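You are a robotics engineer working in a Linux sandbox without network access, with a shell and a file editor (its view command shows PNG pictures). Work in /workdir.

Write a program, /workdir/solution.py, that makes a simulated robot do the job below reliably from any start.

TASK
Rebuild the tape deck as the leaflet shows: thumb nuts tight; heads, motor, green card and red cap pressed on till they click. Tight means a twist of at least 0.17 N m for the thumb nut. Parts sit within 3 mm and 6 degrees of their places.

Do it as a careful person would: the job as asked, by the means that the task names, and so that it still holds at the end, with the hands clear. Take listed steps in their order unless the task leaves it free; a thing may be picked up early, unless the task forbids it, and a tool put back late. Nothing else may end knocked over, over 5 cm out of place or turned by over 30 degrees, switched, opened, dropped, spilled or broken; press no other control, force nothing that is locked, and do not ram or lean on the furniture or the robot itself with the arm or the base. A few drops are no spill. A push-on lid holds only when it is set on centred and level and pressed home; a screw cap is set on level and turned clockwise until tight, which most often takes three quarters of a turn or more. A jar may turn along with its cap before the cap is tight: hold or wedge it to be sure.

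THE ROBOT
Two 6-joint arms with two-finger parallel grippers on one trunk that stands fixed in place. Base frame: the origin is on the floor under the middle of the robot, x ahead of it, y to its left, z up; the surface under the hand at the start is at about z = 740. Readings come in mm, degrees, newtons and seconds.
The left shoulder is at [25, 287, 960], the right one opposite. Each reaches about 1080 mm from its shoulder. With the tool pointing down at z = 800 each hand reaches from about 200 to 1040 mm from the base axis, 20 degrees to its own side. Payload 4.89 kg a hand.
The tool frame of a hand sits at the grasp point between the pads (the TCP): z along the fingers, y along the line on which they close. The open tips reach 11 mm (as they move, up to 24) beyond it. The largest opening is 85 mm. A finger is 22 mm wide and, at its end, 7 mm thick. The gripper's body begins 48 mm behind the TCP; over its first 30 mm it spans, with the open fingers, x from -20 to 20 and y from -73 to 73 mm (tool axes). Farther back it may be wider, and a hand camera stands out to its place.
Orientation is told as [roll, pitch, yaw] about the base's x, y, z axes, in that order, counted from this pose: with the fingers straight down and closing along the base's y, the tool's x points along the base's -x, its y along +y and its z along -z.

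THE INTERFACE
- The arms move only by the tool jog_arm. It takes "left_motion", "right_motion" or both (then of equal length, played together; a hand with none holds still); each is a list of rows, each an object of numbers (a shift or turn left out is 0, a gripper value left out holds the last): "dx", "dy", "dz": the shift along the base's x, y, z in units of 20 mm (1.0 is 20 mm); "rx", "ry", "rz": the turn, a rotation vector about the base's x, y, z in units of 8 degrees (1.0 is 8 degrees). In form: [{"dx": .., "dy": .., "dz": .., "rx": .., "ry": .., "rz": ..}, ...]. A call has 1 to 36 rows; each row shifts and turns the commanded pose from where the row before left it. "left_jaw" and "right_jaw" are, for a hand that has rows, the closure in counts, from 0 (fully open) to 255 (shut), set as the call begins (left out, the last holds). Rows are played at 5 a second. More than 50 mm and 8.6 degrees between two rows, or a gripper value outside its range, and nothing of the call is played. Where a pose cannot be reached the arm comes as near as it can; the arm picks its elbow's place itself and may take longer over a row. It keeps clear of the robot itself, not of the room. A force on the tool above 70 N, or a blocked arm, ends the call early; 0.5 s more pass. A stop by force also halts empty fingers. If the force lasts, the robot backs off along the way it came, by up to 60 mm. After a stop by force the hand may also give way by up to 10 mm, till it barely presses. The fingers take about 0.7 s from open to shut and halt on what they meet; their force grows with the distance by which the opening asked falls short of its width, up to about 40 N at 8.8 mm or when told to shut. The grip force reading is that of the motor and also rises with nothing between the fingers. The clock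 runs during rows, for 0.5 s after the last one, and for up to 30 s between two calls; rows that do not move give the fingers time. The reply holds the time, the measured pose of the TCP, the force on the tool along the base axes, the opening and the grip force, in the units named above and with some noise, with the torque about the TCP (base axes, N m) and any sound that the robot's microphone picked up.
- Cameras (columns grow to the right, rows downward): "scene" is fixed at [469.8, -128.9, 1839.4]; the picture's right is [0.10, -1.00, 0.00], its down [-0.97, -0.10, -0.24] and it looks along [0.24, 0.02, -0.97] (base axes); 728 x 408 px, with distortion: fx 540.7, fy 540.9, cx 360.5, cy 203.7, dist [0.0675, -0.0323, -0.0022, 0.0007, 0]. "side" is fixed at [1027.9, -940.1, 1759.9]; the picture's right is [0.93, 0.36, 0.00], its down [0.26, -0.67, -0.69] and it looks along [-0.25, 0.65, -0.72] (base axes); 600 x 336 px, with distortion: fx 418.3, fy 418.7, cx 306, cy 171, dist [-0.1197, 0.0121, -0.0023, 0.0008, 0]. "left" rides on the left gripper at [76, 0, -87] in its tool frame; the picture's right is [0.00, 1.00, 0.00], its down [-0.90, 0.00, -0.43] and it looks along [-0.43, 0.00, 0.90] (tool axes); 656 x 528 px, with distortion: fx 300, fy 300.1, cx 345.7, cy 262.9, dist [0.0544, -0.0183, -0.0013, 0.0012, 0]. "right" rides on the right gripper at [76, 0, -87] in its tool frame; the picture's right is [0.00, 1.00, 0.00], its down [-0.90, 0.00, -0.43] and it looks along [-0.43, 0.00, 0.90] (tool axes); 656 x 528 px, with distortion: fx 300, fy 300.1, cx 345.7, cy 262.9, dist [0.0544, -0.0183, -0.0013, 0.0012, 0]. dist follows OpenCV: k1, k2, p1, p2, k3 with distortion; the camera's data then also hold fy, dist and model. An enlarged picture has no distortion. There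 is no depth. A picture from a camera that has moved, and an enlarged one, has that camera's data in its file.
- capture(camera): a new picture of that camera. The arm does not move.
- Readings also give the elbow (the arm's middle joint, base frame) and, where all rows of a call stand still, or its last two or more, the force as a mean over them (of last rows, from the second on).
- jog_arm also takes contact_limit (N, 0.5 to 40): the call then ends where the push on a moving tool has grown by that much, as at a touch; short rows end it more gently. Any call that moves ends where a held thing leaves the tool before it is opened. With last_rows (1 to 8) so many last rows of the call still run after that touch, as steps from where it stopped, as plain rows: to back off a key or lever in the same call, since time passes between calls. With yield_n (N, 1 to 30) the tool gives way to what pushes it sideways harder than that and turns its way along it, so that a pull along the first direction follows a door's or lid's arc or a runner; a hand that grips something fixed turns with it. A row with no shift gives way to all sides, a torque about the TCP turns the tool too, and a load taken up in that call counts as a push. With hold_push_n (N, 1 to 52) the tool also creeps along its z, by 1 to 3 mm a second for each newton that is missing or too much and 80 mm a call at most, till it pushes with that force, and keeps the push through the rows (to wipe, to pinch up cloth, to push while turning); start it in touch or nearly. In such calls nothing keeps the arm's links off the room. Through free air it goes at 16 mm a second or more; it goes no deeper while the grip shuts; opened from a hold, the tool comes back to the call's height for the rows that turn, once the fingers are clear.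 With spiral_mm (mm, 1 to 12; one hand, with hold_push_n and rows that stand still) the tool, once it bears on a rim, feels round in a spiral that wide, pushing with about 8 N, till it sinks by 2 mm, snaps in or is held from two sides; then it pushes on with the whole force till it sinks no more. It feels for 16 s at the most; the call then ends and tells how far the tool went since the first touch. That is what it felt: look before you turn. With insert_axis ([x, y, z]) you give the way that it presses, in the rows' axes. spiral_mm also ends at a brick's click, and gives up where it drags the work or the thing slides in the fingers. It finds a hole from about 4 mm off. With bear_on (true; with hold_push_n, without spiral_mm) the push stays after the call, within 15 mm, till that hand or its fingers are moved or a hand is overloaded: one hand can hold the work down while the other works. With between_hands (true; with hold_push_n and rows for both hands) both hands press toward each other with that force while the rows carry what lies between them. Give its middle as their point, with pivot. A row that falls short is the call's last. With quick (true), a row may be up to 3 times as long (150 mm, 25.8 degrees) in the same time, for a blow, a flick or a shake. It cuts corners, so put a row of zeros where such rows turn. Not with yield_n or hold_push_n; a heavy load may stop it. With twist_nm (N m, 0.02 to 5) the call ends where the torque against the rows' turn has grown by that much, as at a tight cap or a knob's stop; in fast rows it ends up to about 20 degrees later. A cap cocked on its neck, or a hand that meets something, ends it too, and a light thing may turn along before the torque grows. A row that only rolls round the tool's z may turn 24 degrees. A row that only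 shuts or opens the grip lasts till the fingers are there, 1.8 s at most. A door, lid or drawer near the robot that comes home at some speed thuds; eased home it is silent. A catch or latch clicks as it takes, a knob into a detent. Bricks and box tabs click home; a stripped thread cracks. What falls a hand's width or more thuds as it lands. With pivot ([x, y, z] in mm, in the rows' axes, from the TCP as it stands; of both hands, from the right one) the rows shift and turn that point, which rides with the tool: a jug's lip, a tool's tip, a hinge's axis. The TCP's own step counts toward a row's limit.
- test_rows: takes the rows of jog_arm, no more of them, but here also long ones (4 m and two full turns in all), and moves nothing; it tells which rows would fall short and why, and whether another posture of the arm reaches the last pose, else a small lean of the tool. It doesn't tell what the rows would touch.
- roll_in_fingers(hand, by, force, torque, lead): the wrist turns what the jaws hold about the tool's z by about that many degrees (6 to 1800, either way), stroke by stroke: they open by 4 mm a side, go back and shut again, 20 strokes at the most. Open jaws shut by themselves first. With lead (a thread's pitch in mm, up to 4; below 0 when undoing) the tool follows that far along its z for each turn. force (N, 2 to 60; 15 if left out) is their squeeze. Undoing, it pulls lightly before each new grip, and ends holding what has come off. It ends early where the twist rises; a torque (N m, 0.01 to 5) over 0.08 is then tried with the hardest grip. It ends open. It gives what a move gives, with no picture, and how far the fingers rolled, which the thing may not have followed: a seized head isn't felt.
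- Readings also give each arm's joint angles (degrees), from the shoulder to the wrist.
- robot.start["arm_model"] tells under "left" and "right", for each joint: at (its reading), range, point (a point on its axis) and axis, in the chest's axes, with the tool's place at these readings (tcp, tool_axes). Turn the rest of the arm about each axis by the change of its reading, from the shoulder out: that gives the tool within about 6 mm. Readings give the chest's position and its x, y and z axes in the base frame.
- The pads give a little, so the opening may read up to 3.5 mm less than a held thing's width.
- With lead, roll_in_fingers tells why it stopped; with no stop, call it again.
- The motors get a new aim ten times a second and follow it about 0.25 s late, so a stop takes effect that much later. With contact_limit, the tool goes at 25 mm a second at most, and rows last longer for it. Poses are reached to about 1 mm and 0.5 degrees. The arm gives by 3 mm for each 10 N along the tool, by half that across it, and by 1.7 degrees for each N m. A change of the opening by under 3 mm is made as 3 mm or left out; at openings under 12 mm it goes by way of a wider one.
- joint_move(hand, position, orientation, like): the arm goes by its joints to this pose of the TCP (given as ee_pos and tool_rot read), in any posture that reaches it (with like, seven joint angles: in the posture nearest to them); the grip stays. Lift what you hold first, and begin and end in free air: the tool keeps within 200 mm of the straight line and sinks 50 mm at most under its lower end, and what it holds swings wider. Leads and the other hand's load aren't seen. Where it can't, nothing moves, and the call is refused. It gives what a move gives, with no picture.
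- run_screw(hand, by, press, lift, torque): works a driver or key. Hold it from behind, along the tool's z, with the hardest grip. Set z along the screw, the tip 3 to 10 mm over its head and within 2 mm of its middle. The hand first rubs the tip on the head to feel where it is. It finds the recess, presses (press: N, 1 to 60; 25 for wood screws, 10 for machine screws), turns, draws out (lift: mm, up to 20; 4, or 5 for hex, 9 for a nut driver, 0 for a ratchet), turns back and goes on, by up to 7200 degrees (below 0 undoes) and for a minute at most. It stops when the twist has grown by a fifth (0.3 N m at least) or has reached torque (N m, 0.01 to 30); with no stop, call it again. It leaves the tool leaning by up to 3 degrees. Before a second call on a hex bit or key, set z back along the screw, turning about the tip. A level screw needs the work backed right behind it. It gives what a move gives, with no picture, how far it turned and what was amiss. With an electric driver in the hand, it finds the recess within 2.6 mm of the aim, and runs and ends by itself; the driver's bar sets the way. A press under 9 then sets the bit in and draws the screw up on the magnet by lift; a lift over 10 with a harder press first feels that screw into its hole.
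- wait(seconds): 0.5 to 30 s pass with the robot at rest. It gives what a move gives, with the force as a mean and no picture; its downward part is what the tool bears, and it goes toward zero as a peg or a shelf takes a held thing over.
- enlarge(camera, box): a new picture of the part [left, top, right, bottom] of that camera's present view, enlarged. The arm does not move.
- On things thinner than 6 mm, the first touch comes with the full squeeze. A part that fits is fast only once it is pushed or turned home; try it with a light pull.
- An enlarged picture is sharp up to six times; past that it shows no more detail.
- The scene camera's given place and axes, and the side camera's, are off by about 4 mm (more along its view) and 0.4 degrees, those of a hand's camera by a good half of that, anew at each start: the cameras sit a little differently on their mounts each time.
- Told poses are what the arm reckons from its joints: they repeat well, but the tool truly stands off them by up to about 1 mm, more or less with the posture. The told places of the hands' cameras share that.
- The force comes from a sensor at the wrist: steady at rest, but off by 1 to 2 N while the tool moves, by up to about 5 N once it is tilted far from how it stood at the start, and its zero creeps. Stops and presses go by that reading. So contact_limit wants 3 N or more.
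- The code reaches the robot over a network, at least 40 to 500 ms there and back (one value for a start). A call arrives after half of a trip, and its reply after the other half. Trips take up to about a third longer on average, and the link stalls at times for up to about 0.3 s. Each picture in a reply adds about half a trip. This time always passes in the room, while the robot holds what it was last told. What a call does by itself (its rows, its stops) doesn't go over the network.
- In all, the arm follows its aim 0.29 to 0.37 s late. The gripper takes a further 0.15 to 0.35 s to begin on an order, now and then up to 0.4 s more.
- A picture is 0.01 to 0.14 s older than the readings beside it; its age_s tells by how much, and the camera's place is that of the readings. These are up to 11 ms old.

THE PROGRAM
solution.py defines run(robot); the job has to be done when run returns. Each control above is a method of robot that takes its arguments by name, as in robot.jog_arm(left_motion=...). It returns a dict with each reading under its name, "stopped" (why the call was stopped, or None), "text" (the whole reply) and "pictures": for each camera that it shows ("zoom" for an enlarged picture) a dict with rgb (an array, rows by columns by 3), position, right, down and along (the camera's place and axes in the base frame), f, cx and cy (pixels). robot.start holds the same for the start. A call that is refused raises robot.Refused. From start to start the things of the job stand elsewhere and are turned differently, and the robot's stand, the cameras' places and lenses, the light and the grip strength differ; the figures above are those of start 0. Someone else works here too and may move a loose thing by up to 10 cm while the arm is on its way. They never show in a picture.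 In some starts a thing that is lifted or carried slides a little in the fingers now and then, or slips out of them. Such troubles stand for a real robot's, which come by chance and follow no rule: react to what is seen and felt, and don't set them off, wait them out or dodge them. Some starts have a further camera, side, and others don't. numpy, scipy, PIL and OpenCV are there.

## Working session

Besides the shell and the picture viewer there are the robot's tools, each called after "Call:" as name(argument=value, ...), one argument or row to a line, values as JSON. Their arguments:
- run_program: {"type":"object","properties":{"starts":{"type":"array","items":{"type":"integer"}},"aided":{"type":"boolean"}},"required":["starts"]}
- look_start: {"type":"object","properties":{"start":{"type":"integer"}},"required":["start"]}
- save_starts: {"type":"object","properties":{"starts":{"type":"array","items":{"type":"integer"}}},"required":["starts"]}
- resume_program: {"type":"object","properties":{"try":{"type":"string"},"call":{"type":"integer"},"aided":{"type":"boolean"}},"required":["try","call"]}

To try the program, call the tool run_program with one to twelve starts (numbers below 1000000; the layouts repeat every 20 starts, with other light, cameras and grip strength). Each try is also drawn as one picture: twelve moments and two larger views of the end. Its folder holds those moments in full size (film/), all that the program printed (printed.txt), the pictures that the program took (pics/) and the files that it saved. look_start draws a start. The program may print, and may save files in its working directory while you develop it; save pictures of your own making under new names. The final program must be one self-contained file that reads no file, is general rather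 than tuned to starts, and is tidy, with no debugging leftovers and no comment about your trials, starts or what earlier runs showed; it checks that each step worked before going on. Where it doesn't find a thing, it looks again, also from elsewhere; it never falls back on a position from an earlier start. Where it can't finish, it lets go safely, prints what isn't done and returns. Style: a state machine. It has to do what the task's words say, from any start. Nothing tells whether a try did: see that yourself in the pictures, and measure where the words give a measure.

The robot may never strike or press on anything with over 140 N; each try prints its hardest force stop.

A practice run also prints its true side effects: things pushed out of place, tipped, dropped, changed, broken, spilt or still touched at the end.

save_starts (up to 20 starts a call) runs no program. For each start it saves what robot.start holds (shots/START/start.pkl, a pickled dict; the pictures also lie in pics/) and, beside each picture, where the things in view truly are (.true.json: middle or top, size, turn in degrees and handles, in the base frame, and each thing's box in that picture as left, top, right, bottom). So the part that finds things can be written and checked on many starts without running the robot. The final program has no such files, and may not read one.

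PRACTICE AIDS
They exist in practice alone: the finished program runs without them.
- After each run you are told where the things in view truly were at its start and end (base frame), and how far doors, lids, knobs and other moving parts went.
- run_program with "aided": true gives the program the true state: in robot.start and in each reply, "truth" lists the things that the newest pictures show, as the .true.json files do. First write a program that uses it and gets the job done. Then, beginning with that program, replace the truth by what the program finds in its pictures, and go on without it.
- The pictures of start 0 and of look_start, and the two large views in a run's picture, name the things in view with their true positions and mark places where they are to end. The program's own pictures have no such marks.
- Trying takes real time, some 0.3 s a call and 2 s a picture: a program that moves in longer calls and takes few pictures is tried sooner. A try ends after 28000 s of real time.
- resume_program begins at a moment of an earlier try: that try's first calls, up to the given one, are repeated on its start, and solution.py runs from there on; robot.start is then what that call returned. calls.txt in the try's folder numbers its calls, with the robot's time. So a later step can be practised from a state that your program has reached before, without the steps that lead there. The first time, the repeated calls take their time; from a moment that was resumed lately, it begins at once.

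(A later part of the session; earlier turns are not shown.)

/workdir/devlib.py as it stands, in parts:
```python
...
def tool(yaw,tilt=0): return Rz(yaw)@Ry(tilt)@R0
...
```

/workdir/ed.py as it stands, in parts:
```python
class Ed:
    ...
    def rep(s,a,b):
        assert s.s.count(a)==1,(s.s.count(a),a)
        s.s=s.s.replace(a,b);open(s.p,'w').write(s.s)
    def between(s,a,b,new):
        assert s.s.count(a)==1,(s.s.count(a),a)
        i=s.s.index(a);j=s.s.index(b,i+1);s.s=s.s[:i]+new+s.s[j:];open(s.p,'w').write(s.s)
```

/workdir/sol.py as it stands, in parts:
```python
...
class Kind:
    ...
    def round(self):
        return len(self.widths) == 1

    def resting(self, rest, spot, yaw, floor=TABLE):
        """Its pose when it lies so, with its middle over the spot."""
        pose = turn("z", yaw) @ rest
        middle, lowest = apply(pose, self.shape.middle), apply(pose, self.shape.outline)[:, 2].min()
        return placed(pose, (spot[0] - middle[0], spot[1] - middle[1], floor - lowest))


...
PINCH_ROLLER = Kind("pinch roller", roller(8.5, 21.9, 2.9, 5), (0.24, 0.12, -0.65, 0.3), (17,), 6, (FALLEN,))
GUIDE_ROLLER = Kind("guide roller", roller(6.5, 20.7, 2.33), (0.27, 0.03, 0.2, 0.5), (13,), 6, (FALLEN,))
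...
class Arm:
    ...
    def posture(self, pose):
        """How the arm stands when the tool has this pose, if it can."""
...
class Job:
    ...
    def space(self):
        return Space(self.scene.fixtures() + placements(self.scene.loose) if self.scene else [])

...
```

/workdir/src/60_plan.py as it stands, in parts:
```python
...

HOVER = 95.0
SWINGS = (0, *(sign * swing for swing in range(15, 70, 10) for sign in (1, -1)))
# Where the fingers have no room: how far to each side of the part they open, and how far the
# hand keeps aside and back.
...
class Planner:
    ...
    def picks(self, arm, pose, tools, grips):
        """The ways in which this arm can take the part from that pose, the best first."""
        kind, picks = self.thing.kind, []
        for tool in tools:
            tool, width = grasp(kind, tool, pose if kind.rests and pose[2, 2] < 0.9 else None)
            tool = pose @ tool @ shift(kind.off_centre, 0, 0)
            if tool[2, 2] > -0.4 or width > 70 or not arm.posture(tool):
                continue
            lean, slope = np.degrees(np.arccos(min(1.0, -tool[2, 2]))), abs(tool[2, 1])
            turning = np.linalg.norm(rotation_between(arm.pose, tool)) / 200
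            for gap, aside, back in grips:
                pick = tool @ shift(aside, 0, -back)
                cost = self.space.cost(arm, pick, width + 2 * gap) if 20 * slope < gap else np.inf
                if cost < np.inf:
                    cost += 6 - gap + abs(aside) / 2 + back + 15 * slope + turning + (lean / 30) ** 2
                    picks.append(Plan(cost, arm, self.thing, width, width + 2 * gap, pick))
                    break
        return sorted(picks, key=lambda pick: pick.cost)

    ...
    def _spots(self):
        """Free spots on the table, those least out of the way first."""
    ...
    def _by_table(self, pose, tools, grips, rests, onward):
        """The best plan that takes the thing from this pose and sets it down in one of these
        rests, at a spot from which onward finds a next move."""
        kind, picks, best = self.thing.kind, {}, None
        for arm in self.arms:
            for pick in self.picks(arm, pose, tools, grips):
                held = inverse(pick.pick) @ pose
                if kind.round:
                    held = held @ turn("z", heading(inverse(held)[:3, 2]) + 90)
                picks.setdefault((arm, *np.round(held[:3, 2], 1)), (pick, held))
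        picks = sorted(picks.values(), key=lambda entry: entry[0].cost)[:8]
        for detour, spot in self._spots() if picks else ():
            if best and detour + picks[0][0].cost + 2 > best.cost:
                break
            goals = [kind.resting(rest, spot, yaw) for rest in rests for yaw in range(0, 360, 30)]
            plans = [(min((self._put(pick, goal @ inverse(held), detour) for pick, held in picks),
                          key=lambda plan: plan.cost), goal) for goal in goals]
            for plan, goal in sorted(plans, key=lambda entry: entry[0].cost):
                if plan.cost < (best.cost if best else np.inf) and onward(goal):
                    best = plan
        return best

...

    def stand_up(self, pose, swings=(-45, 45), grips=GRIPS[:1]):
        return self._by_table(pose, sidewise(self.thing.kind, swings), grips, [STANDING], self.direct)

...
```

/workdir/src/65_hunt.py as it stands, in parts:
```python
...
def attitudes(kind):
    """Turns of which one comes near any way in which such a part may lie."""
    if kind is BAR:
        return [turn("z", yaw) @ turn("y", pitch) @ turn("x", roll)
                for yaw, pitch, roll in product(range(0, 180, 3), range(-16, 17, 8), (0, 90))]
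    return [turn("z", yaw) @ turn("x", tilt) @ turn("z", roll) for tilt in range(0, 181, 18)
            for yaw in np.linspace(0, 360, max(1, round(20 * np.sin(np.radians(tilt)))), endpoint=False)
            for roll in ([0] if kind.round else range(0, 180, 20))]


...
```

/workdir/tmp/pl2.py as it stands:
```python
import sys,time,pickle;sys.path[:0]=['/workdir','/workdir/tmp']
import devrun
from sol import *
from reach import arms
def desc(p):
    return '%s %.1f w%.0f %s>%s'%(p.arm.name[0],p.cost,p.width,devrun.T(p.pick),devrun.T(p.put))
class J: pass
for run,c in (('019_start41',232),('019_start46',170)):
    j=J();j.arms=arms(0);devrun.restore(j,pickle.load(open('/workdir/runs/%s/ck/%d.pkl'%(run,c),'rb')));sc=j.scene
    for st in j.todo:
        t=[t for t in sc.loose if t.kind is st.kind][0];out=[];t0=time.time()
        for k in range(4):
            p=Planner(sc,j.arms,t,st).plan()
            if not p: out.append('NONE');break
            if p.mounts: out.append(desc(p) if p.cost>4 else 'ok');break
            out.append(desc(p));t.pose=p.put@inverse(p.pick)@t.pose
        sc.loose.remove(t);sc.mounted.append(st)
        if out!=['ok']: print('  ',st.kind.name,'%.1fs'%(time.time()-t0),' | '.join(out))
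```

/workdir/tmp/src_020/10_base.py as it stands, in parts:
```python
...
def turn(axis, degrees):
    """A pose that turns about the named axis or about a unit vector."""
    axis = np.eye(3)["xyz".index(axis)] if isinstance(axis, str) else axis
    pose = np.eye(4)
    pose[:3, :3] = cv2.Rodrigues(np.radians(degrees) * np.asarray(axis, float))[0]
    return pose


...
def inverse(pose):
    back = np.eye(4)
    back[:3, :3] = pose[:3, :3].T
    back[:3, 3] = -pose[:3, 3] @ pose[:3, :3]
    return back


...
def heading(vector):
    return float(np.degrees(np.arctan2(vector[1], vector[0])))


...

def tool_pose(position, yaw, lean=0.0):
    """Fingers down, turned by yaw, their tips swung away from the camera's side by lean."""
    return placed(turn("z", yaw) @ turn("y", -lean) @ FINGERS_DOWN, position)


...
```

```bash
cd /workdir && python3 - <<'EOF'
from ed import Ed
e=Ed('src/60_plan.py')
e.between('''        kind, picks, best = self.thing.kind, {}, None''','''    def stand_up(self''','''        kind, ways, best = self.thing.kind, {}, None
        for pick, rest in product((pick for arm in self.arms for pick in self.picks(arm, pose, tools, grips)), rests):
            held = inverse(pick.pick) @ pose
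            if kind.round:
                held = held @ turn("z", heading(inverse(held)[:3, 2]) + 90)
            lean = lean_in(rest @ inverse(held))
            if lean < STEEPEST:
                key = pick.arm, *np.round(held[:3, 2], 1), *np.round(rest[2, :2])
                ways.setdefault(key, (replace(pick, cost=pick.cost + (lean / 30) ** 2), held, rest))
        ways = sorted(ways.values(), key=lambda way: way[0].cost)[:10]
        for detour, spot in self._spots() if ways else ():
            if best and detour + ways[0][0].cost + 0.5 > best.cost:
                break
            plans = []
            for (pick, held, rest), yaw in product(ways, range(0, 360, 30)):
                goal = kind.resting(rest, spot, yaw)
                put = goal @ inverse(held)
                cost = pick.cost + detour + self.space.cost(pick.arm, put, pick.width + 10)
                plans.append((replace(pick, cost=cost, put=put), goal))
            for plan, goal in sorted(plans, key=lambda entry: entry[0].cost)[:8]:
                if plan.cost < (best.cost if best else np.inf) and onward(goal):
                    best = plan
        return best

''')
e.rep('''            if tool[2, 2] > -0.4 or width > 70 or not arm.posture(tool):
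                continue
            lean, slope = np.degrees(np.arccos(min(1.0, -tool[2, 2]))), abs(tool[2, 1])
''','''            lean, slope = lean_in(tool), abs(tool[2, 1])
            if lean > STEEPEST or width > 70 or not arm.posture(tool):
                continue
''')
e.rep('''HOVER = 95.0
''','''HOVER = 95.0
STEEPEST = 66.0         # of the tool's lean
''')
e=Ed('src/10_base.py')
e.rep('''def tool_pose(position''','''def lean_in(tool):
    """How far the fingers are from pointing straight down."""
    return float(np.degrees(np.arccos(np.clip(-tool[2, 2], -1, 1))))


def tool_pose(position''')
e=Ed('src/65_hunt.py')
e.rep('''    return [turn("z", yaw) @ turn("x", tilt) @ turn("z", roll) for tilt in range(0, 181, 18)
''','''    either_way_up = kind in (PINCH_ROLLER, GUIDE_ROLLER)
    return [turn("z", yaw) @ turn("x", tilt) @ turn("z", roll) for tilt in range(0, 91 if either_way_up else 181, 18)
''')
EOF
sh build.sh; python3 tmp/pl3.py 21 inv | grep -v roller; python3 tmp/pl3.py 11 inv| grep -v roller; python3 tmp/pl3.py 12 lie;  python3 tmp/pl2.py | cut -c1-150
```

```text
   thumb nut -1 1.8s 10 | 5 | ok
   audio head -1 9.2s NONE [ 910. -134.  752.]
   erase head -1 10.0s NONE [782. -50. 752.]
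   red cap -1 17.7s NONE [761. -59. 745.]
   green card -1 13.6s NONE [ 837. -263.  755.]
   motor -1 0.9s 6 | 5 | ok
   thumb nut -1 0.8s 7 | 7 | ok
   thumb nut -1 1.5s 6 | 8 | ok
   thumb nut -1 0.8s 7 | 6 | ok
   audio head -1 12.0s NONE [652.  77. 752.]
   erase head -1 12.3s NONE [845. 309. 752.]
   red cap -1 0.8s NONE [885. -59. 745.]
   green card -1 12.7s NONE [ 790. -250.  755.]
   motor -1 0.7s 6 | 6 | ok
   thumb nut -1 1.0s 6 | 6 | ok
   thumb nut -1 0.7s 7 | 6 | ok
   thumb nut 0 0.2s 6 | ok
   pinch roller 0 2.9s 13 | ok
   guide roller 0 0.2s 7 | ok
   guide roller 0 0.3s 6 | ok
   audio head 0 0.1s 6 | ok
   audio head 0 0.1s 7 | ok
   erase head 0 0.1s 6 | ok
   erase head 0 0.1s 6 | ok
   red cap 0 0.3s 6 | ok
   green card 0 0.1s 7 | ok
   motor 0 4.4s 2 | 6 | ok
   thumb nut 0 1.1s 7 | ok
   thumb nut 0 0.3s 7 | ok
   erase head 1.6s l 10.9 w16 (812,230,767 y161 l-25)>(785,243,761 y60 l65) | ok
   red cap 4.3s l 2.2 w13 (843,262,765 y-0 l-0)>(650,275,765 y-0 l-0) | r 5.7 w13 (650,275,765 y-0 l-0)>(831,-140,815 y17 l0)
   green card 0.1s l 6.2 w40 (679,191,764 y3 l-50)>(694,200,765 y-0 l45) | l 4.4 w8 (675,200,780 y-90 l-0)>(855,25,806 y-88 l-0)
   motor 0.2s r 5.7 w24 (635,-244,765 y-58 l45)>(637,-225,768 y-0 l-45) | ok
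   black reel table 0.5s l 3.1 w17 (1000,276,773 y0 l-25)>(920,175,773 y-0 l-25) | ok
   small gear 2.2s l 2.0 w13 (793,355,770 y0 l-0)>(700,225,770 y-0 l-0) | r 5.5 w13 (700,225,770 y-0 l-0)>(795,-179,796 y2 l0)
   large cam gear 1.8s l 1.9 w16 (826,153,770 y-0 l-0)>(675,200,770 y-0 l-0) | ok
   thumb nut 6.5s r 3.2 w25 (983,-481,768 y-15 l-15)>(821,123,768 y30 l-15) | ok
   audio head 0.2s r 1.7 w22 (899,-382,765 y16 l0)>(875,-325,765 y-90 l-0) | r 6.3 w22 (875,-338,766 y-90 l45)>(860,-316,766 y-30 l-45) | ok
   erase head 0.1s l 5.9 w16 (544,257,766 y69 l-45)>(594,250,766 y-0 l45) | ok
   green card 0.1s l 5.9 w40 (698,250,764 y15 l50)>(681,200,765 y-0 l-45) | ok
   motor 0.2s r 6.3 w24 (806,-460,765 y-87 l45)>(787,-425,768 y-0 l-45) | ok
```

```bash
cd /workdir && wc -l src/*.py && cat src/10_base.py src/20_things.py
```

```text
  176 src/10_base.py
  138 src/20_things.py
  260 src/30_vision.py
  271 src/40_scene.py
  161 src/50_arm.py
  213 src/60_plan.py
   63 src/65_hunt.py
  527 src/70_job.py
 1809 total
"""Rebuilds the tape deck that the leaflet shows.

The hand cameras survey the table. Every thing is located by fitting the edges of a small 3-D
model to enlarged pictures. A state machine then takes the leaflet's steps in order: it finds the
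part, stands it up or hands it over by way of the table if need be, measures how it sits in the
fingers, sets it on its pin, presses or screws it home and looks whether it is in place.
Lengths are in mm, angles in degrees, poses are 4 x 4 matrices in the base frame.
"""
from contextlib import suppress
from dataclasses import dataclass, replace
from functools import cache, cached_property
from itertools import product

import cv2
import numpy as np
from scipy.spatial.transform import Rotation

HANDS = ("left", "right")
TABLE = 740.0
PLATE = 24.0
UP = np.array([0.0, 0.0, 1.0])


# ---------------------------------------------------------------- poses

def turn(axis, degrees):
    """A pose that turns about the named axis or about a unit vector."""
    axis = np.eye(3)["xyz".index(axis)] if isinstance(axis, str) else axis
    pose = np.eye(4)
    pose[:3, :3] = cv2.Rodrigues(np.radians(degrees) * np.asarray(axis, float))[0]
    return pose


def spin(vector):
    """A pose that turns by a rotation vector."""
    return turn(vector, 1.0)


def shift(*offset):
    pose = np.eye(4)
    pose[:3, 3] = offset
    return pose


def placed(pose, position):
    """The same orientation at another position."""
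    pose = pose.copy()
    pose[:3, 3] = position
    return pose


def raised(pose, height):
    return shift(0, 0, height) @ pose


def inverse(pose):
    back = np.eye(4)
    back[:3, :3] = pose[:3, :3].T
    back[:3, 3] = -pose[:3, 3] @ pose[:3, :3]
    return back


def apply(pose, points):
    return np.asarray(points, float) @ pose[:3, :3].T + pose[:3, 3]


def rotation_between(start, end):
    """The rotation vector, in base axes, that turns one pose's axes into the other's."""
    return Rotation.from_matrix(end[:3, :3] @ start[:3, :3].T).as_rotvec(degrees=True)


def distance(a, b):
    """The level distance between two positions."""
    return float(np.hypot(a[0] - b[0], a[1] - b[1]))


def wrap(degrees):
    return (degrees + 180.0) % 360.0 - 180.0


def heading(vector):
    return float(np.degrees(np.arctan2(vector[1], vector[0])))


def lean_of(axis):
    """The rotation vector that tips the vertical over into the given unit vector."""
    side = np.hypot(axis[0], axis[1])
    angle = np.degrees(np.arctan2(side, axis[2]))
    return np.array([-axis[1], axis[0], 0.0]) * angle / max(side, 1e-9)


FINGERS_DOWN = turn("y", 180)


def lean_in(tool):
    """How far the fingers are from pointing straight down."""
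    return float(np.degrees(np.arccos(np.clip(-tool[2, 2], -1, 1))))


def tool_pose(position, yaw, lean=0.0):
    """Fingers down, turned by yaw, their tips swung away from the camera's side by lean."""
    return placed(turn("z", yaw) @ turn("y", -lean) @ FINGERS_DOWN, position)


# ---------------------------------------------------------------- shapes

class Shape:
    """Upright cylinders (x, y, r, z0, z1) and boxes (x0, x1, y0, y1, z0, z1), with rings
    (x, y, r, z) and flat frames (given as boxes) drawn on them."""

    def __init__(self, cylinders=(), boxes=(), rings=(), frames=(), step=1.0):
        self.cylinders = np.array(cylinders, float).reshape(-1, 5)
        self.boxes = np.array(boxes, float).reshape(-1, 3, 2)
        self.step = step
        rims = [[self._circle(x, y, r, z) for z in ends] for x, y, r, *ends in cylinders]
        corners = [np.array(np.meshgrid(*box)).reshape(3, -1).T for box in self.boxes]
        self.solids = [np.vstack([rim[0] for rim in pair]) for pair in rims] + corners
        self.outline = np.vstack(self.solids)
        self.middle = (self.outline.min(0) + self.outline.max(0)) / 2
        self.radius = float(np.linalg.norm(self.outline - self.middle, axis=1).max())
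        edges = [rim for pair in rims for rim in pair] + [self._circle(*ring) for ring in rings]
        for box in (*boxes, *frames):
            edges += self._box_edges(np.reshape(box, (3, 2)))
        self._points, self._tangents = (np.vstack(part) for part in zip(*edges))

    def _circle(self, x, y, r, z):
        angle = np.linspace(0, 2 * np.pi, max(16, int(2 * np.pi * r / self.step)), endpoint=False)
        cos, sin = np.cos(angle), np.sin(angle)
        return np.c_[x + r * cos, y + r * sin, z + 0 * cos], np.c_[-sin, cos, 0 * cos]

    def _line(self, start, end):
        run = np.subtract(end, start)
        length = np.linalg.norm(run)
        count = int(length / self.step)
        share = (np.arange(count)[:, None] + 1) / (count + 1)
        return start + share * run, np.tile(run / length, (count, 1))

    def _box_edges(self, box):
        corners = np.unique(np.array(np.meshgrid(*box)).reshape(3, -1).T, axis=0)
        return [self._line(a, b) for i, a in enumerate(corners) for b in corners[:i]
                if np.count_nonzero(a != b) == 1]

    def edges(self, eye):
        """Points and tangents of the edges that are in sight from the eye."""
        edges = [(self._points, self._tangents)]
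        for x, y, r, z0, z1 in self.cylinders:
            away = np.hypot(eye[0] - x, eye[1] - y)
            if away > r and z1 - z0 > 2 * self.step:
                towards = np.arctan2(eye[1] - y, eye[0] - x)
                for angle in towards + np.array([-1, 1]) * np.arccos(r / away):
                    side = x + r * np.cos(angle), y + r * np.sin(angle)
                    edges.append(self._line(np.array([*side, z0]), np.array([*side, z1])))
        points, tangents = (np.vstack(part) for part in zip(*edges))
        seen = ~self.hides(points, eye)
        return points[seen], tangents[seen]

    def hides(self, points, eye, grow=-0.12):
        """Which of the points lie behind one of the solids, seen from the eye."""
        start, ray = points[:, None], (eye - points + 1e-9)[:, None]
        low = (self.boxes[..., 0] - grow - start) / ray
        high = (self.boxes[..., 1] + grow - start) / ray
        enter, leave = np.minimum(low, high).max(2), np.maximum(low, high).min(2)
        hidden = (np.maximum(enter, 0) < leave).any(1)
        x, y, r, z0, z1 = self.cylinders.T
        dx, dy = start[..., 0] - x, start[..., 1] - y
        a, b = ray[..., 0] ** 2 + ray[..., 1] ** 2, dx * ray[..., 0] + dy * ray[..., 1]
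        root = np.sqrt(np.maximum(b * b - a * (dx * dx + dy * dy - (r + grow) ** 2), 0))
        low, high = ((z - start[..., 2]) / ray[..., 2] for z in (z0 - grow, z1 + grow))
        enter = np.maximum((-b - root) / a, np.minimum(low, high))
        leave = np.minimum((-b + root) / a, np.maximum(low, high))
        return hidden | (np.maximum(enter, 0) < leave).any(1)


def block(half_x, half_y, z0, z1, x=0.0, y=0.0):
    return x - half_x, x + half_x, y - half_y, y + half_y, z0, z1


# ---------------------------------------------------------------- the deck and its parts

def drum(hub, height):
    return Shape([(0, 0, 30.8, 0, 14), (0, 0, hub, 14, height)],
                 rings=[(0, 0, 3.3, height), (0, 0, 3.3, 0)], step=1.5)


def gear(radius, hub, height):
    return Shape([(0, 0, radius - 1.4, 0, 5), (0, 0, hub, 5, height)], step=0.8,
                 rings=[(0, 0, 2.83, height), (0, 0, 2.83, 0), (0, 0, radius, 0), (0, 0, radius, 5)])


def roller(radius, height, *rings):
    return Shape([(0, 0, radius, 0, height)],
                 rings=[(0, 0, r, z) for r in rings for z in (0, height)], step=0.6)


def head(half_width, window):
    faces = [block(window, 0, 11.2, 21.7, y=y) for y in (-8.1, 8.1)]
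    return Shape(boxes=[block(half_width - 0.15, 7.85, 0, 24.7)], step=0.8,
                 frames=[block(half_width - 0.15, 7.85, 9.4, 9.4), block(4, 2.2, 0, 0), *faces])


def pin(x, y, radius, top, collar):
    return [(x, y, 5.4, 0, collar), (x, y, radius, collar, top - 1)]


# The deck's frame lies in the middle of its plate, x to the right and y towards the two posts.
DECK = Shape(
    cylinders=[*pin(-84, 18, 2, 27.3, 5), *pin(24, 18, 2, 27.3, 5), *pin(66, 20, 2.5, 32.4, 3.5),
               *pin(66, 8.5, 1.8, 23.7, 2), *pin(104, -17.3, 2.5, 19.5, 1.6),
               *pin(98, -58, 2.5, 20.5, 1.6), *pin(-66, -56, 2.5, 24.5, 1.6),
               *pin(-21, -56, 2.5, 19.5, 1.6), *pin(24, -56, 2.5, 24.5, 1.6),
               (-30, 36, 21.2, 0, 5.1), (-30, 36, 2.95, 5.1, 51),
               (110, 22, 13.4, 0, 1.1), (110, 22, 2.9, 1.1, 7.5),
               (-119, 82, 6, 0, 34.8), (-119, 82, 2.95, 34.8, 53),
               (119, 82, 6, 0, 34.8), (119, 82, 2.95, 34.8, 53)],
    boxes=[block(134.4, 94.4, -8, -0.6),
           block(12.4, 9.4, 0, 1.1, 34, 54), block(3.5, 1.4, 1.1, 8.2, 34, 54),
           block(8.4, 9.4, 0, 1.1, -116, -4), block(3.5, 1.4, 1.1, 8.2, -116, -4),
           block(21.4, 7.4, 0, 1.1, -98, 50), block(15, 1.1, 1.1, 6.8, -98, 50)],
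    step=2.0)

# The leaflet's frame lies on the table under its lower edge; the sheet leans back along x.
LEAFLET = Shape(boxes=[(x, x + 6, -213, 213, 0, 17 + 1.74 * x) for x in range(0, 144, 6)]
                + [(144, 300, -213, 213, 0, 268)],
                step=50.0)

STANDING, FALLEN, ON_ITS_SIDE = np.eye(4), turn("x", 90), turn("y", 90)


@dataclass(eq=False)
class Kind:
    """A kind of part. Its frame lies in the middle of its foot, with z up as it is mounted."""
    name: str
    shape: Shape
    colour: tuple = ()      # its tint against the table (see View.tints), and the share of it so tinted
    widths: tuple = ()      # between the pads: one if it is round, else along x and along y
    hold: float = 0.0       # the height of the fingertips when it is held from above
    rests: tuple = ()       # the ways it may lie, other than upright
    off_centre: float = 0.0  # how far from its middle it is held, towards the camera's side

    @property
    def waist(self):
        return self.shape.middle[2]

    @property
    def round(self):
        return len(self.widths) == 1

    def resting(self, rest, spot, yaw, floor=TABLE):
        """Its pose when it lies so, with its middle over the spot."""
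        pose = turn("z", yaw) @ rest
        middle, lowest = apply(pose, self.shape.middle), apply(pose, self.shape.outline)[:, 2].min()
        return placed(pose, (spot[0] - middle[0], spot[1] - middle[1], floor - lowest))


DULL_DRUM = Kind("dull drum half", drum(11.7, 24), (0.29, 0.14, -0.05, 0.55), (23.4,), 15.5)
SHINY_DRUM = Kind("shiny drum half", drum(19, 23), (-0.41, -0.25, -0.17, 0.25), (38,), 15.2)
NUT = Kind("thumb nut", Shape([(0, 0, 6, 0, 5), (0, 0, 12.3, 5, 14)], rings=[(0, 0, 3.35, 14)]),
           (0.45, -0.25, 0.3, 0.6), (25,), 3, (FALLEN,))
PINCH_ROLLER = Kind("pinch roller", roller(8.5, 21.9, 2.9, 5), (0.24, 0.12, -0.65, 0.3), (17,), 6, (FALLEN,))
GUIDE_ROLLER = Kind("guide roller", roller(6.5, 20.7, 2.33), (0.27, 0.03, 0.2, 0.5), (13,), 6, (FALLEN,))
AUDIO_HEAD = Kind("audio head", head(11, 6.5), (0.48, 0.56, -0.55, 0.4), (22, 16), 10, (FALLEN, ON_ITS_SIDE))
ERASE_HEAD = Kind("erase head", head(7, 4.3), (0.85, -0.6, -0.2, 0.5), (14, 16), 10, (FALLEN, ON_ITS_SIDE))
CAP = Kind("red cap", roller(6.45, 10.2), (1.2, 0.06, -0.7, 0.5), (13,), 2, (FALLEN,))
CARD = Kind("green card", Shape(
    boxes=[block(19.8, 5.9, 0, 8.1), block(19, 0.8, 8.1, 29.3), block(9.8, 4, 13.5, 26.4),
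           block(2.5, 2, 16, 24.9, -14.5), block(2.5, 2, 16, 24.9, 14.5)]),
    (-0.36, -0.24, -0.28, 0.13), (40, 8), 17, (turn("x", 95),))
MOTOR = Kind("motor", Shape([(0, 0, 12.1, 0, 26), (0, 0, 4.5, 29.2, 32.7)],
                            rings=[(0, 0, 3.2, 0), (0, 0, 12.1, 8.8)]),
             (0.28, 0.08, 0.06, 0.5), (24.2,), 10, (FALLEN,))
BLACK_REEL = Kind("black reel table", gear(25, 8, 21), (0.26, 0.22, -0.75, 0.7), (17,), 7)
WHITE_REEL = Kind("white reel table", gear(25, 8, 21), (0.29, 0.14, 0.47, 0.7), (17,), 7)
IDLER = Kind("idler gear", gear(20, 6.9, 16), (0.52, -0.9, 0.1, 0.6), (14,), 6.5)
SMALL_GEAR = Kind("small gear", gear(14, 6.4, 16), (-0.12, 0.78, -0.49, 0.6), (13,), 6.5)
CAM_GEAR = Kind("large cam gear", gear(27, 7.9, 17), (0.25, 0.19, 0.0, 0.7), (16,), 6.5)
BAR = Kind("bridge bar", Shape(boxes=[block(129.7, 9, 0, 9)], step=2.0,
                               rings=[(x, 0, r, 9) for x in (-119, 119) for r in (3.4, 4.2)]),
           (0.26, 0.2, -0.42, 0.5), (260, 18), 1.5, off_centre=25)


@dataclass(eq=False)
class Step:
    """One part of the leaflet, and where on the deck it belongs."""
    kind: Kind
    place: tuple            # of its foot
    pin_top: float
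    fastening: str = ""

    @property
    def length(self):
        """How far the part goes onto its pin."""
        return self.pin_top - self.place[2]

    @property
    def hover(self):
        """How far above its place the part is held for a look at both."""
        return 72 - self.place[2]


STEPS = (
    Step(DULL_DRUM, (-30, 36, 6.1), 52), Step(SHINY_DRUM, (-30, 36, 20), 52),
    Step(NUT, (-30, 36, 42.8), 52, "screw"),
    Step(PINCH_ROLLER, (66, 20, 3.6), 32.4),
    Step(GUIDE_ROLLER, (-84, 18, 4.8), 27.3), Step(GUIDE_ROLLER, (24, 18, 4.8), 27.3),
    Step(AUDIO_HEAD, (34, 54, 1.3), 8.2, "press"), Step(ERASE_HEAD, (-116, -4, 1.3), 8.2, "press"),
    Step(CAP, (66, 20, 26), 32.4, "press"),
    Step(CARD, (-98, 50, 1.3), 6.8, "press"), Step(MOTOR, (110, 22, 1.5), 7.5, "press"),
    Step(BLACK_REEL, (24, -56, 1.9), 24.5), Step(IDLER, (-21, -56, 1.9), 19.5),
    Step(WHITE_REEL, (-66, -56, 1.9), 24.5),
    Step(SMALL_GEAR, (104, -17.3, 1.9), 19.5), Step(CAM_GEAR, (98, -58, 1.9), 20.5),
    Step(BAR, (0, 82, 35.4), 54),
    Step(NUT, (-119, 82, 44.4), 54, "screw"), Step(NUT, (119, 82, 44.4), 54, "screw"),
)
KINDS = tuple(dict.fromkeys(step.kind for step in STEPS))
```

```bash
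cd /workdir && cat src/30_vision.py
```

```text
# ---------------------------------------------------------------- seeing

TABLE_TINT = (-0.24, -0.26)


def disc(radius):
    return cv2.getStructuringElement(cv2.MORPH_ELLIPSE, (2 * int(radius) + 1,) * 2)


def fingertip(opening):
    """How far the tips reach beyond the TCP."""
    return float(np.interp(opening, [0, 18, 31, 45, 58, 72, 85],
                           [23.4, 23.2, 22.6, 21.0, 18.7, 14.9, 10.2]))


def gripper_boxes(opening):
    """The fingers, their links and the palm, in the tool's frame."""
    tip, gap = fingertip(opening), opening / 2
    boxes = [(-20, 20, -45, 45, -95, -48)]
    for half, y0, y1, z0, z1 in ((11, gap, gap + 7, tip - 37.5, tip),
                                 (9, gap + 7, gap + 13.5, tip - 40, tip - 5.5),
                                 (19, gap, gap + 34, tip - 62, tip - 38),
                                 (19, min(gap, 20), 76, -95, tip - 62)):
        boxes += [(-half, half, y0, y1, z0, z1), (-half, half, -y1, -y0, z0, z1)]
    return boxes


class View:
    """An enlarged picture from a hand's camera, with the hand as it stood."""

    def __init__(self, picture, tool, mount, opening):
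        self.rgb = np.asarray(picture["rgb"])
        self.size = np.array(self.rgb.shape[1::-1])
        self.focal = picture["f"]
        self.centre = np.array([picture["cx"], picture["cy"]])
        self.tool = tool
        self.gripper = Shape(boxes=gripper_boxes(opening), step=20.0)
        self._tinted = {}
        self.mount_on(mount)

    def mount_on(self, mount):
        self.camera = self.tool @ mount
        self.eye = self.camera[:3, 3]
        self._responses = {}

    def project(self, points):
        """Pixels of points in the base frame, and their depths."""
        local = (points - self.eye) @ self.camera[:3, :3]
        depth = np.maximum(local[..., 2], 1e-3)
        return local[..., :2] / depth[..., None] * self.focal + self.centre, depth

    def ray(self, pixel):
        return self.camera[:3, :3] @ np.append((pixel - self.centre) / self.focal, 1.0)

    def inside(self, pixels, border=3):
        return ((pixels > border) & (pixels < self.size - 1 - border)).all(-1)

    def unblocked(self, points, others=()):
        """Which points neither the gripper nor the other (shape, pose) pairs hide."""
        free = np.ones(len(points), bool)
        for shape, pose in ((self.gripper, self.tool), *others):
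            back = inverse(pose)
            free &= ~shape.hides(apply(back, points), apply(back, self.eye), 0.6)
        return free

    def per_mm(self, point):
        """Pixels to the millimetre at the point."""
        return self.focal / float(self.project(point)[1])

    @cached_property
    def image(self):
        """The picture smoothed, with its grain evened out between dark and bright."""
        return cv2.GaussianBlur(np.sqrt(np.float32(self.rgb) + 4), (0, 0), 0.8)

    @cached_property
    def tints(self):
        """Each pixel's log red / green, log blue / green and log green, less the table's there."""
        red, green, blue = cv2.split(np.log(cv2.GaussianBlur(np.float32(self.rgb), (0, 0), 1.2) + 6))
        tints = np.dstack([red - green, blue - green, green])
        sample = tints[4::8, 4::8]
        table = (np.abs(sample[..., :2] - TABLE_TINT) < 0.13).all(2)
        usual = np.float32(np.median(sample[table], 0) if table.sum() > 80 else (*TABLE_TINT, 4.5))
        table = np.float32((np.abs(sample - usual) < (0.08, 0.08, 0.7)).all(2))
        light = (cv2.GaussianBlur(table * (sample[..., 2] - usual[2]), (0, 0), 7)
                 / (cv2.GaussianBlur(table, (0, 0), 7) + 0.02))
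        tints[..., 2] -= cv2.resize(light, tuple(self.size))
        return tints - usual

    @cached_property
    def foreign(self):
        """The pixels that do not show the bare table, which looks less green in the shade."""
        shade = np.minimum(self.tints[..., 2], 0)
        mask = np.hypot(self.tints[..., 0] + 0.1 * shade, self.tints[..., 1] + 0.04 * shade) > 0.11
        return cv2.morphologyEx(mask.astype(np.uint8), cv2.MORPH_CLOSE, disc(2)) > 0

    def tinted(self, tint):
        """The pixels that may show a thing of this tint; a dark thing may look any darker, and a
        bright one may be lost in glare."""
        if tint not in self._tinted:
            red, blue = np.abs(tint[:2])
            hue = np.hypot(tint[0] - 0.27, tint[1] - 0.16)
            room = np.array([0.07 + 0.2 * red, 0.08 + 0.25 * blue, 0.3 + 1.5 * hue])
            darker = np.array([0, 0, 5.0 * (tint[2] < -0.6)])
            mask = cv2.inRange(self.tints, tuple(tint - room - darker), tuple(tint + room)) > 0
            self._tinted[tint] = mask | (self.rgb[..., 0] > 232) if tint[2] > 0.05 else mask
        return self._tinted[tint]

    def silhouette(self, *placements, grow=0):
        """The pixels that the (shape, pose) pairs cover."""
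        mask = np.zeros(self.size[::-1], np.uint8)
        for shape, pose in placements:
            for solid in shape.solids:
                pixels, depth = self.project(apply(pose, solid))
                if (depth > 5).sum() > 2:
                    cv2.fillConvexPoly(mask, cv2.convexHull(pixels[depth > 5].round().astype(np.int32)), 1)
        return (cv2.dilate(mask, disc(grow)) if grow else mask) > 0

    def edges(self, shape, pose, others=()):
        """The shape's edge points in sight: places, pixels, normals in the picture, depths."""
        points, tangents = shape.edges(apply(inverse(pose), self.eye))
        points, ahead = apply(pose, points), apply(pose, points + 0.1 * tangents)
        pixels, depth = self.project(points)
        along = self.project(ahead)[0] - pixels
        length = np.linalg.norm(along, axis=1) + 1e-9
        keep = self.inside(pixels) & (length * depth > 0.03 * self.focal)
        keep[keep] = self.unblocked(points[keep], others)
        normals = np.c_[-along[:, 1], along[:, 0]] / length[:, None]
        return points[keep], pixels[keep], normals[keep], depth[keep]

    def nearest_edges(self, pixels, normals, reach):
        """Along each normal, the offset and the contrast of the likeliest edge within reach."""
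        offsets = np.arange(-reach - 2, reach + 3.0)
        tangents = np.c_[-normals[:, 1], normals[:, 0]]
        profile = 0
        for aside in (-1.5, 0.0, 1.5):
            at = (pixels + aside * tangents)[:, None] + offsets[:, None] * normals[:, None]
            profile = profile + cv2.remap(self.image, at.astype(np.float32), None, cv2.INTER_LINEAR,
                                          borderMode=cv2.BORDER_REPLICATE) / 3
        slope = np.linalg.norm(profile[:, 2:] - profile[:, :-2], axis=2)
        offsets, inner = offsets[2:-2], slope[:, 1:-1]
        peaks = inner * ((inner >= slope[:, 2:]) & (inner > slope[:, :-2]))
        best = (np.sqrt(peaks) * np.exp(-0.5 * (offsets / (0.6 * reach)) ** 2)).argmax(1)
        row = np.arange(len(best))
        before, top, after = (slope[row, best + i] for i in range(3))
        fine = 0.5 * (before - after) / np.minimum(before - 2 * top + after, -1e-6)
        return offsets[best] + np.clip(fine, -0.5, 0.5), peaks[row, best]

    def responses(self, scale):
        """For eight directions, how much each pixel of the scaled picture looks like an edge."""
        if scale not in self._responses:
            small = cv2.resize(self.image, None, fx=scale, fy=scale, interpolation=cv2.INTER_AREA)
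            dx, dy = (cv2.Sobel(small, -1, *order, scale=0.25) for order in ((1, 0), (0, 1)))
            slopes = [np.linalg.norm(dx * np.cos(angle) + dy * np.sin(angle), axis=2)
                      for angle in np.arange(8) * np.pi / 8]
            clear = [np.maximum(slopes[i] - slopes[(i + 4) % 8] - 0.1, 0) for i in range(8)]
            self._responses[scale] = np.array([cv2.GaussianBlur(c / (c + 0.6), (0, 0), 0.8)
                                               for c in clear])
        return self._responses[scale]

    def resemblance(self, shape, pose, middles):
        """How well the picture's edges suit the shape when it is shifted to each of these middles."""
        middle = apply(pose, shape.middle)
        _, pixels, normals, _ = self.edges(shape, pose)
        if len(pixels) < 12:
            return np.zeros(len(middles))
        scale = min(1.0, round(14 / shape.radius / self.per_mm(middle), 1) + 0.1)
        responses, every = self.responses(scale), len(pixels) // 100 + 1
        shifts = np.round((self.project(middles)[0] - self.project(middle)[0]) * scale).astype(int)
        low, high = shifts.min(0), shifts.max(0)
        columns, rows = (np.clip(np.round((pixels[::every, axis, None] + 0.5) * scale - 0.5).astype(int)
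                                 + np.arange(low[axis], high[axis] + 1), 0, responses.shape[2 - axis] - 1)
                         for axis in (0, 1))
        sectors = np.round(np.arctan2(normals[::every, 1], normals[::every, 0]) * 8 / np.pi).astype(int) % 8
        scores = responses[sectors[:, None, None], rows[:, :, None], columns[:, None]].mean(0)
        return scores[shifts[:, 1] - low[1], shifts[:, 0] - low[0]]

    def colouring(self, kind, middles):
        """How well the colours round each of these points suit such a part, from 0 to 1."""
        pixels = self.project(middles)[0]
        width = int(min(kind.shape.radius, kind.widths[-1]) * self.per_mm(middles.mean(0))) + 1
        share = cv2.blur(np.float32(self.tinted(kind.colour[:3])), (width, width)) / kind.colour[3]
        columns, rows = np.clip(pixels, 0, self.size - 1).astype(int).T
        return np.minimum(share[rows, columns], 1) * self.inside(pixels)


def edge_equations(view, shape, pose, reach, others):
    """For each edge point that has a match: its place, the direction in which a move shows in
    the picture, how far the match lies that way (mm) and a weight."""
    points, pixels, normals, depth = view.edges(shape, pose, others)
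    if not len(points):
        return points, points, depth, depth
    per_mm = view.focal / depth
    offsets, contrast = view.nearest_edges(pixels, normals, max(3, int(reach * np.median(per_mm))))
    inward = -((pixels - view.centre) * normals).sum(1) / view.focal
    directions = np.c_[normals, inward] @ view.camera[:3, :3].T
    return points, directions, offsets / per_mm, np.clip((contrast - 0.2) / 0.6, 0, 1)


def twist_rows(points, directions, frame):
    """How a shift and a turn, along and about the frame's axes, show at the edge points."""
    arms = np.radians(np.cross(points - frame[:3, 3], directions))
    return np.c_[directions @ frame[:3, :3], arms @ frame[:3, :3]]


def twisted(frame, twist):
    """The move, in the base frame, that a shift and a turn in the given frame amount to."""
    return frame @ placed(spin(twist[3:]), twist[:3]) @ inverse(frame)


def solve_robustly(rows, errors, weights, reach, spread, gone):
    """The step that best meets the edges; spread tells how far from its start each value may go."""
    stiffness = (1.0 / np.maximum(spread, 1e-4)) ** 2
    step = np.zeros(len(stiffness))
    for _ in range(6):
        trust = weights / (1 + ((errors - rows @ step) / (0.3 * reach)) ** 2)
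        step = np.linalg.solve(rows.T @ (rows * trust[:, None]) + np.diag(stiffness),
                               rows.T @ (trust * errors) - stiffness * gone)
    return step


def fit(views, shape, pose, spread, axes=np.eye(4), others=(), reaches=(2, 1.4, 1, 0.7, 0.7)):
    """Moves the shape, along and about the given axes, onto the edges in the pictures."""
    gone = np.zeros(6)
    for reach in reaches:
        frame = placed(axes, apply(pose, shape.middle))
        matches = [edge_equations(view, shape, pose, reach, others) for view in views]
        points, directions, errors, weights = (np.concatenate(part) for part in zip(*matches))
        step = solve_robustly(twist_rows(points, directions, frame), errors, weights, reach,
                              np.array(spread, float), gone)
        gone += step
        pose = twisted(frame, step) @ pose
    return pose


def support(views, shape, pose, others=(), tolerance=0.5):
    """The share of the shape's edges in sight that the pictures bear out."""
    matches = [edge_equations(view, shape, pose, 2 * tolerance, others) for view in views]
    _, _, errors, weights = (np.concatenate(part) for part in zip(*matches))
    return float((weights * (np.abs(errors) < tolerance)).sum() / max(len(errors), 30))


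def calibrate(views, mount, deck):
    """Finds how the camera truly sits on the hand, from pictures of the deck from all round."""
    spread = np.array([20, 20, 0.05, 0.02, 0.02, 5, 3, 3, 3, 0.3, 0.3, 0.3])
    gone = np.zeros(12)
    for reach in (5, 4, 3, 2, 1.4, 1, 0.7, 0.7):
        frame, equations = placed(np.eye(4), deck[:3, 3]), []
        for view in views:
            points, directions, errors, weights = edge_equations(view, DECK, deck, reach, ())
            equations.append((np.c_[twist_rows(points, directions, frame),
                                    -twist_rows(points, directions, view.camera)], errors, weights))
        step = solve_robustly(*(np.concatenate(part) for part in zip(*equations)), reach, spread, gone)
        gone += step
        deck = twisted(frame, step[:6]) @ deck
        mount = mount @ twisted(np.eye(4), step[6:])
        for view in views:
            view.mount_on(mount)
    return mount, deck
```

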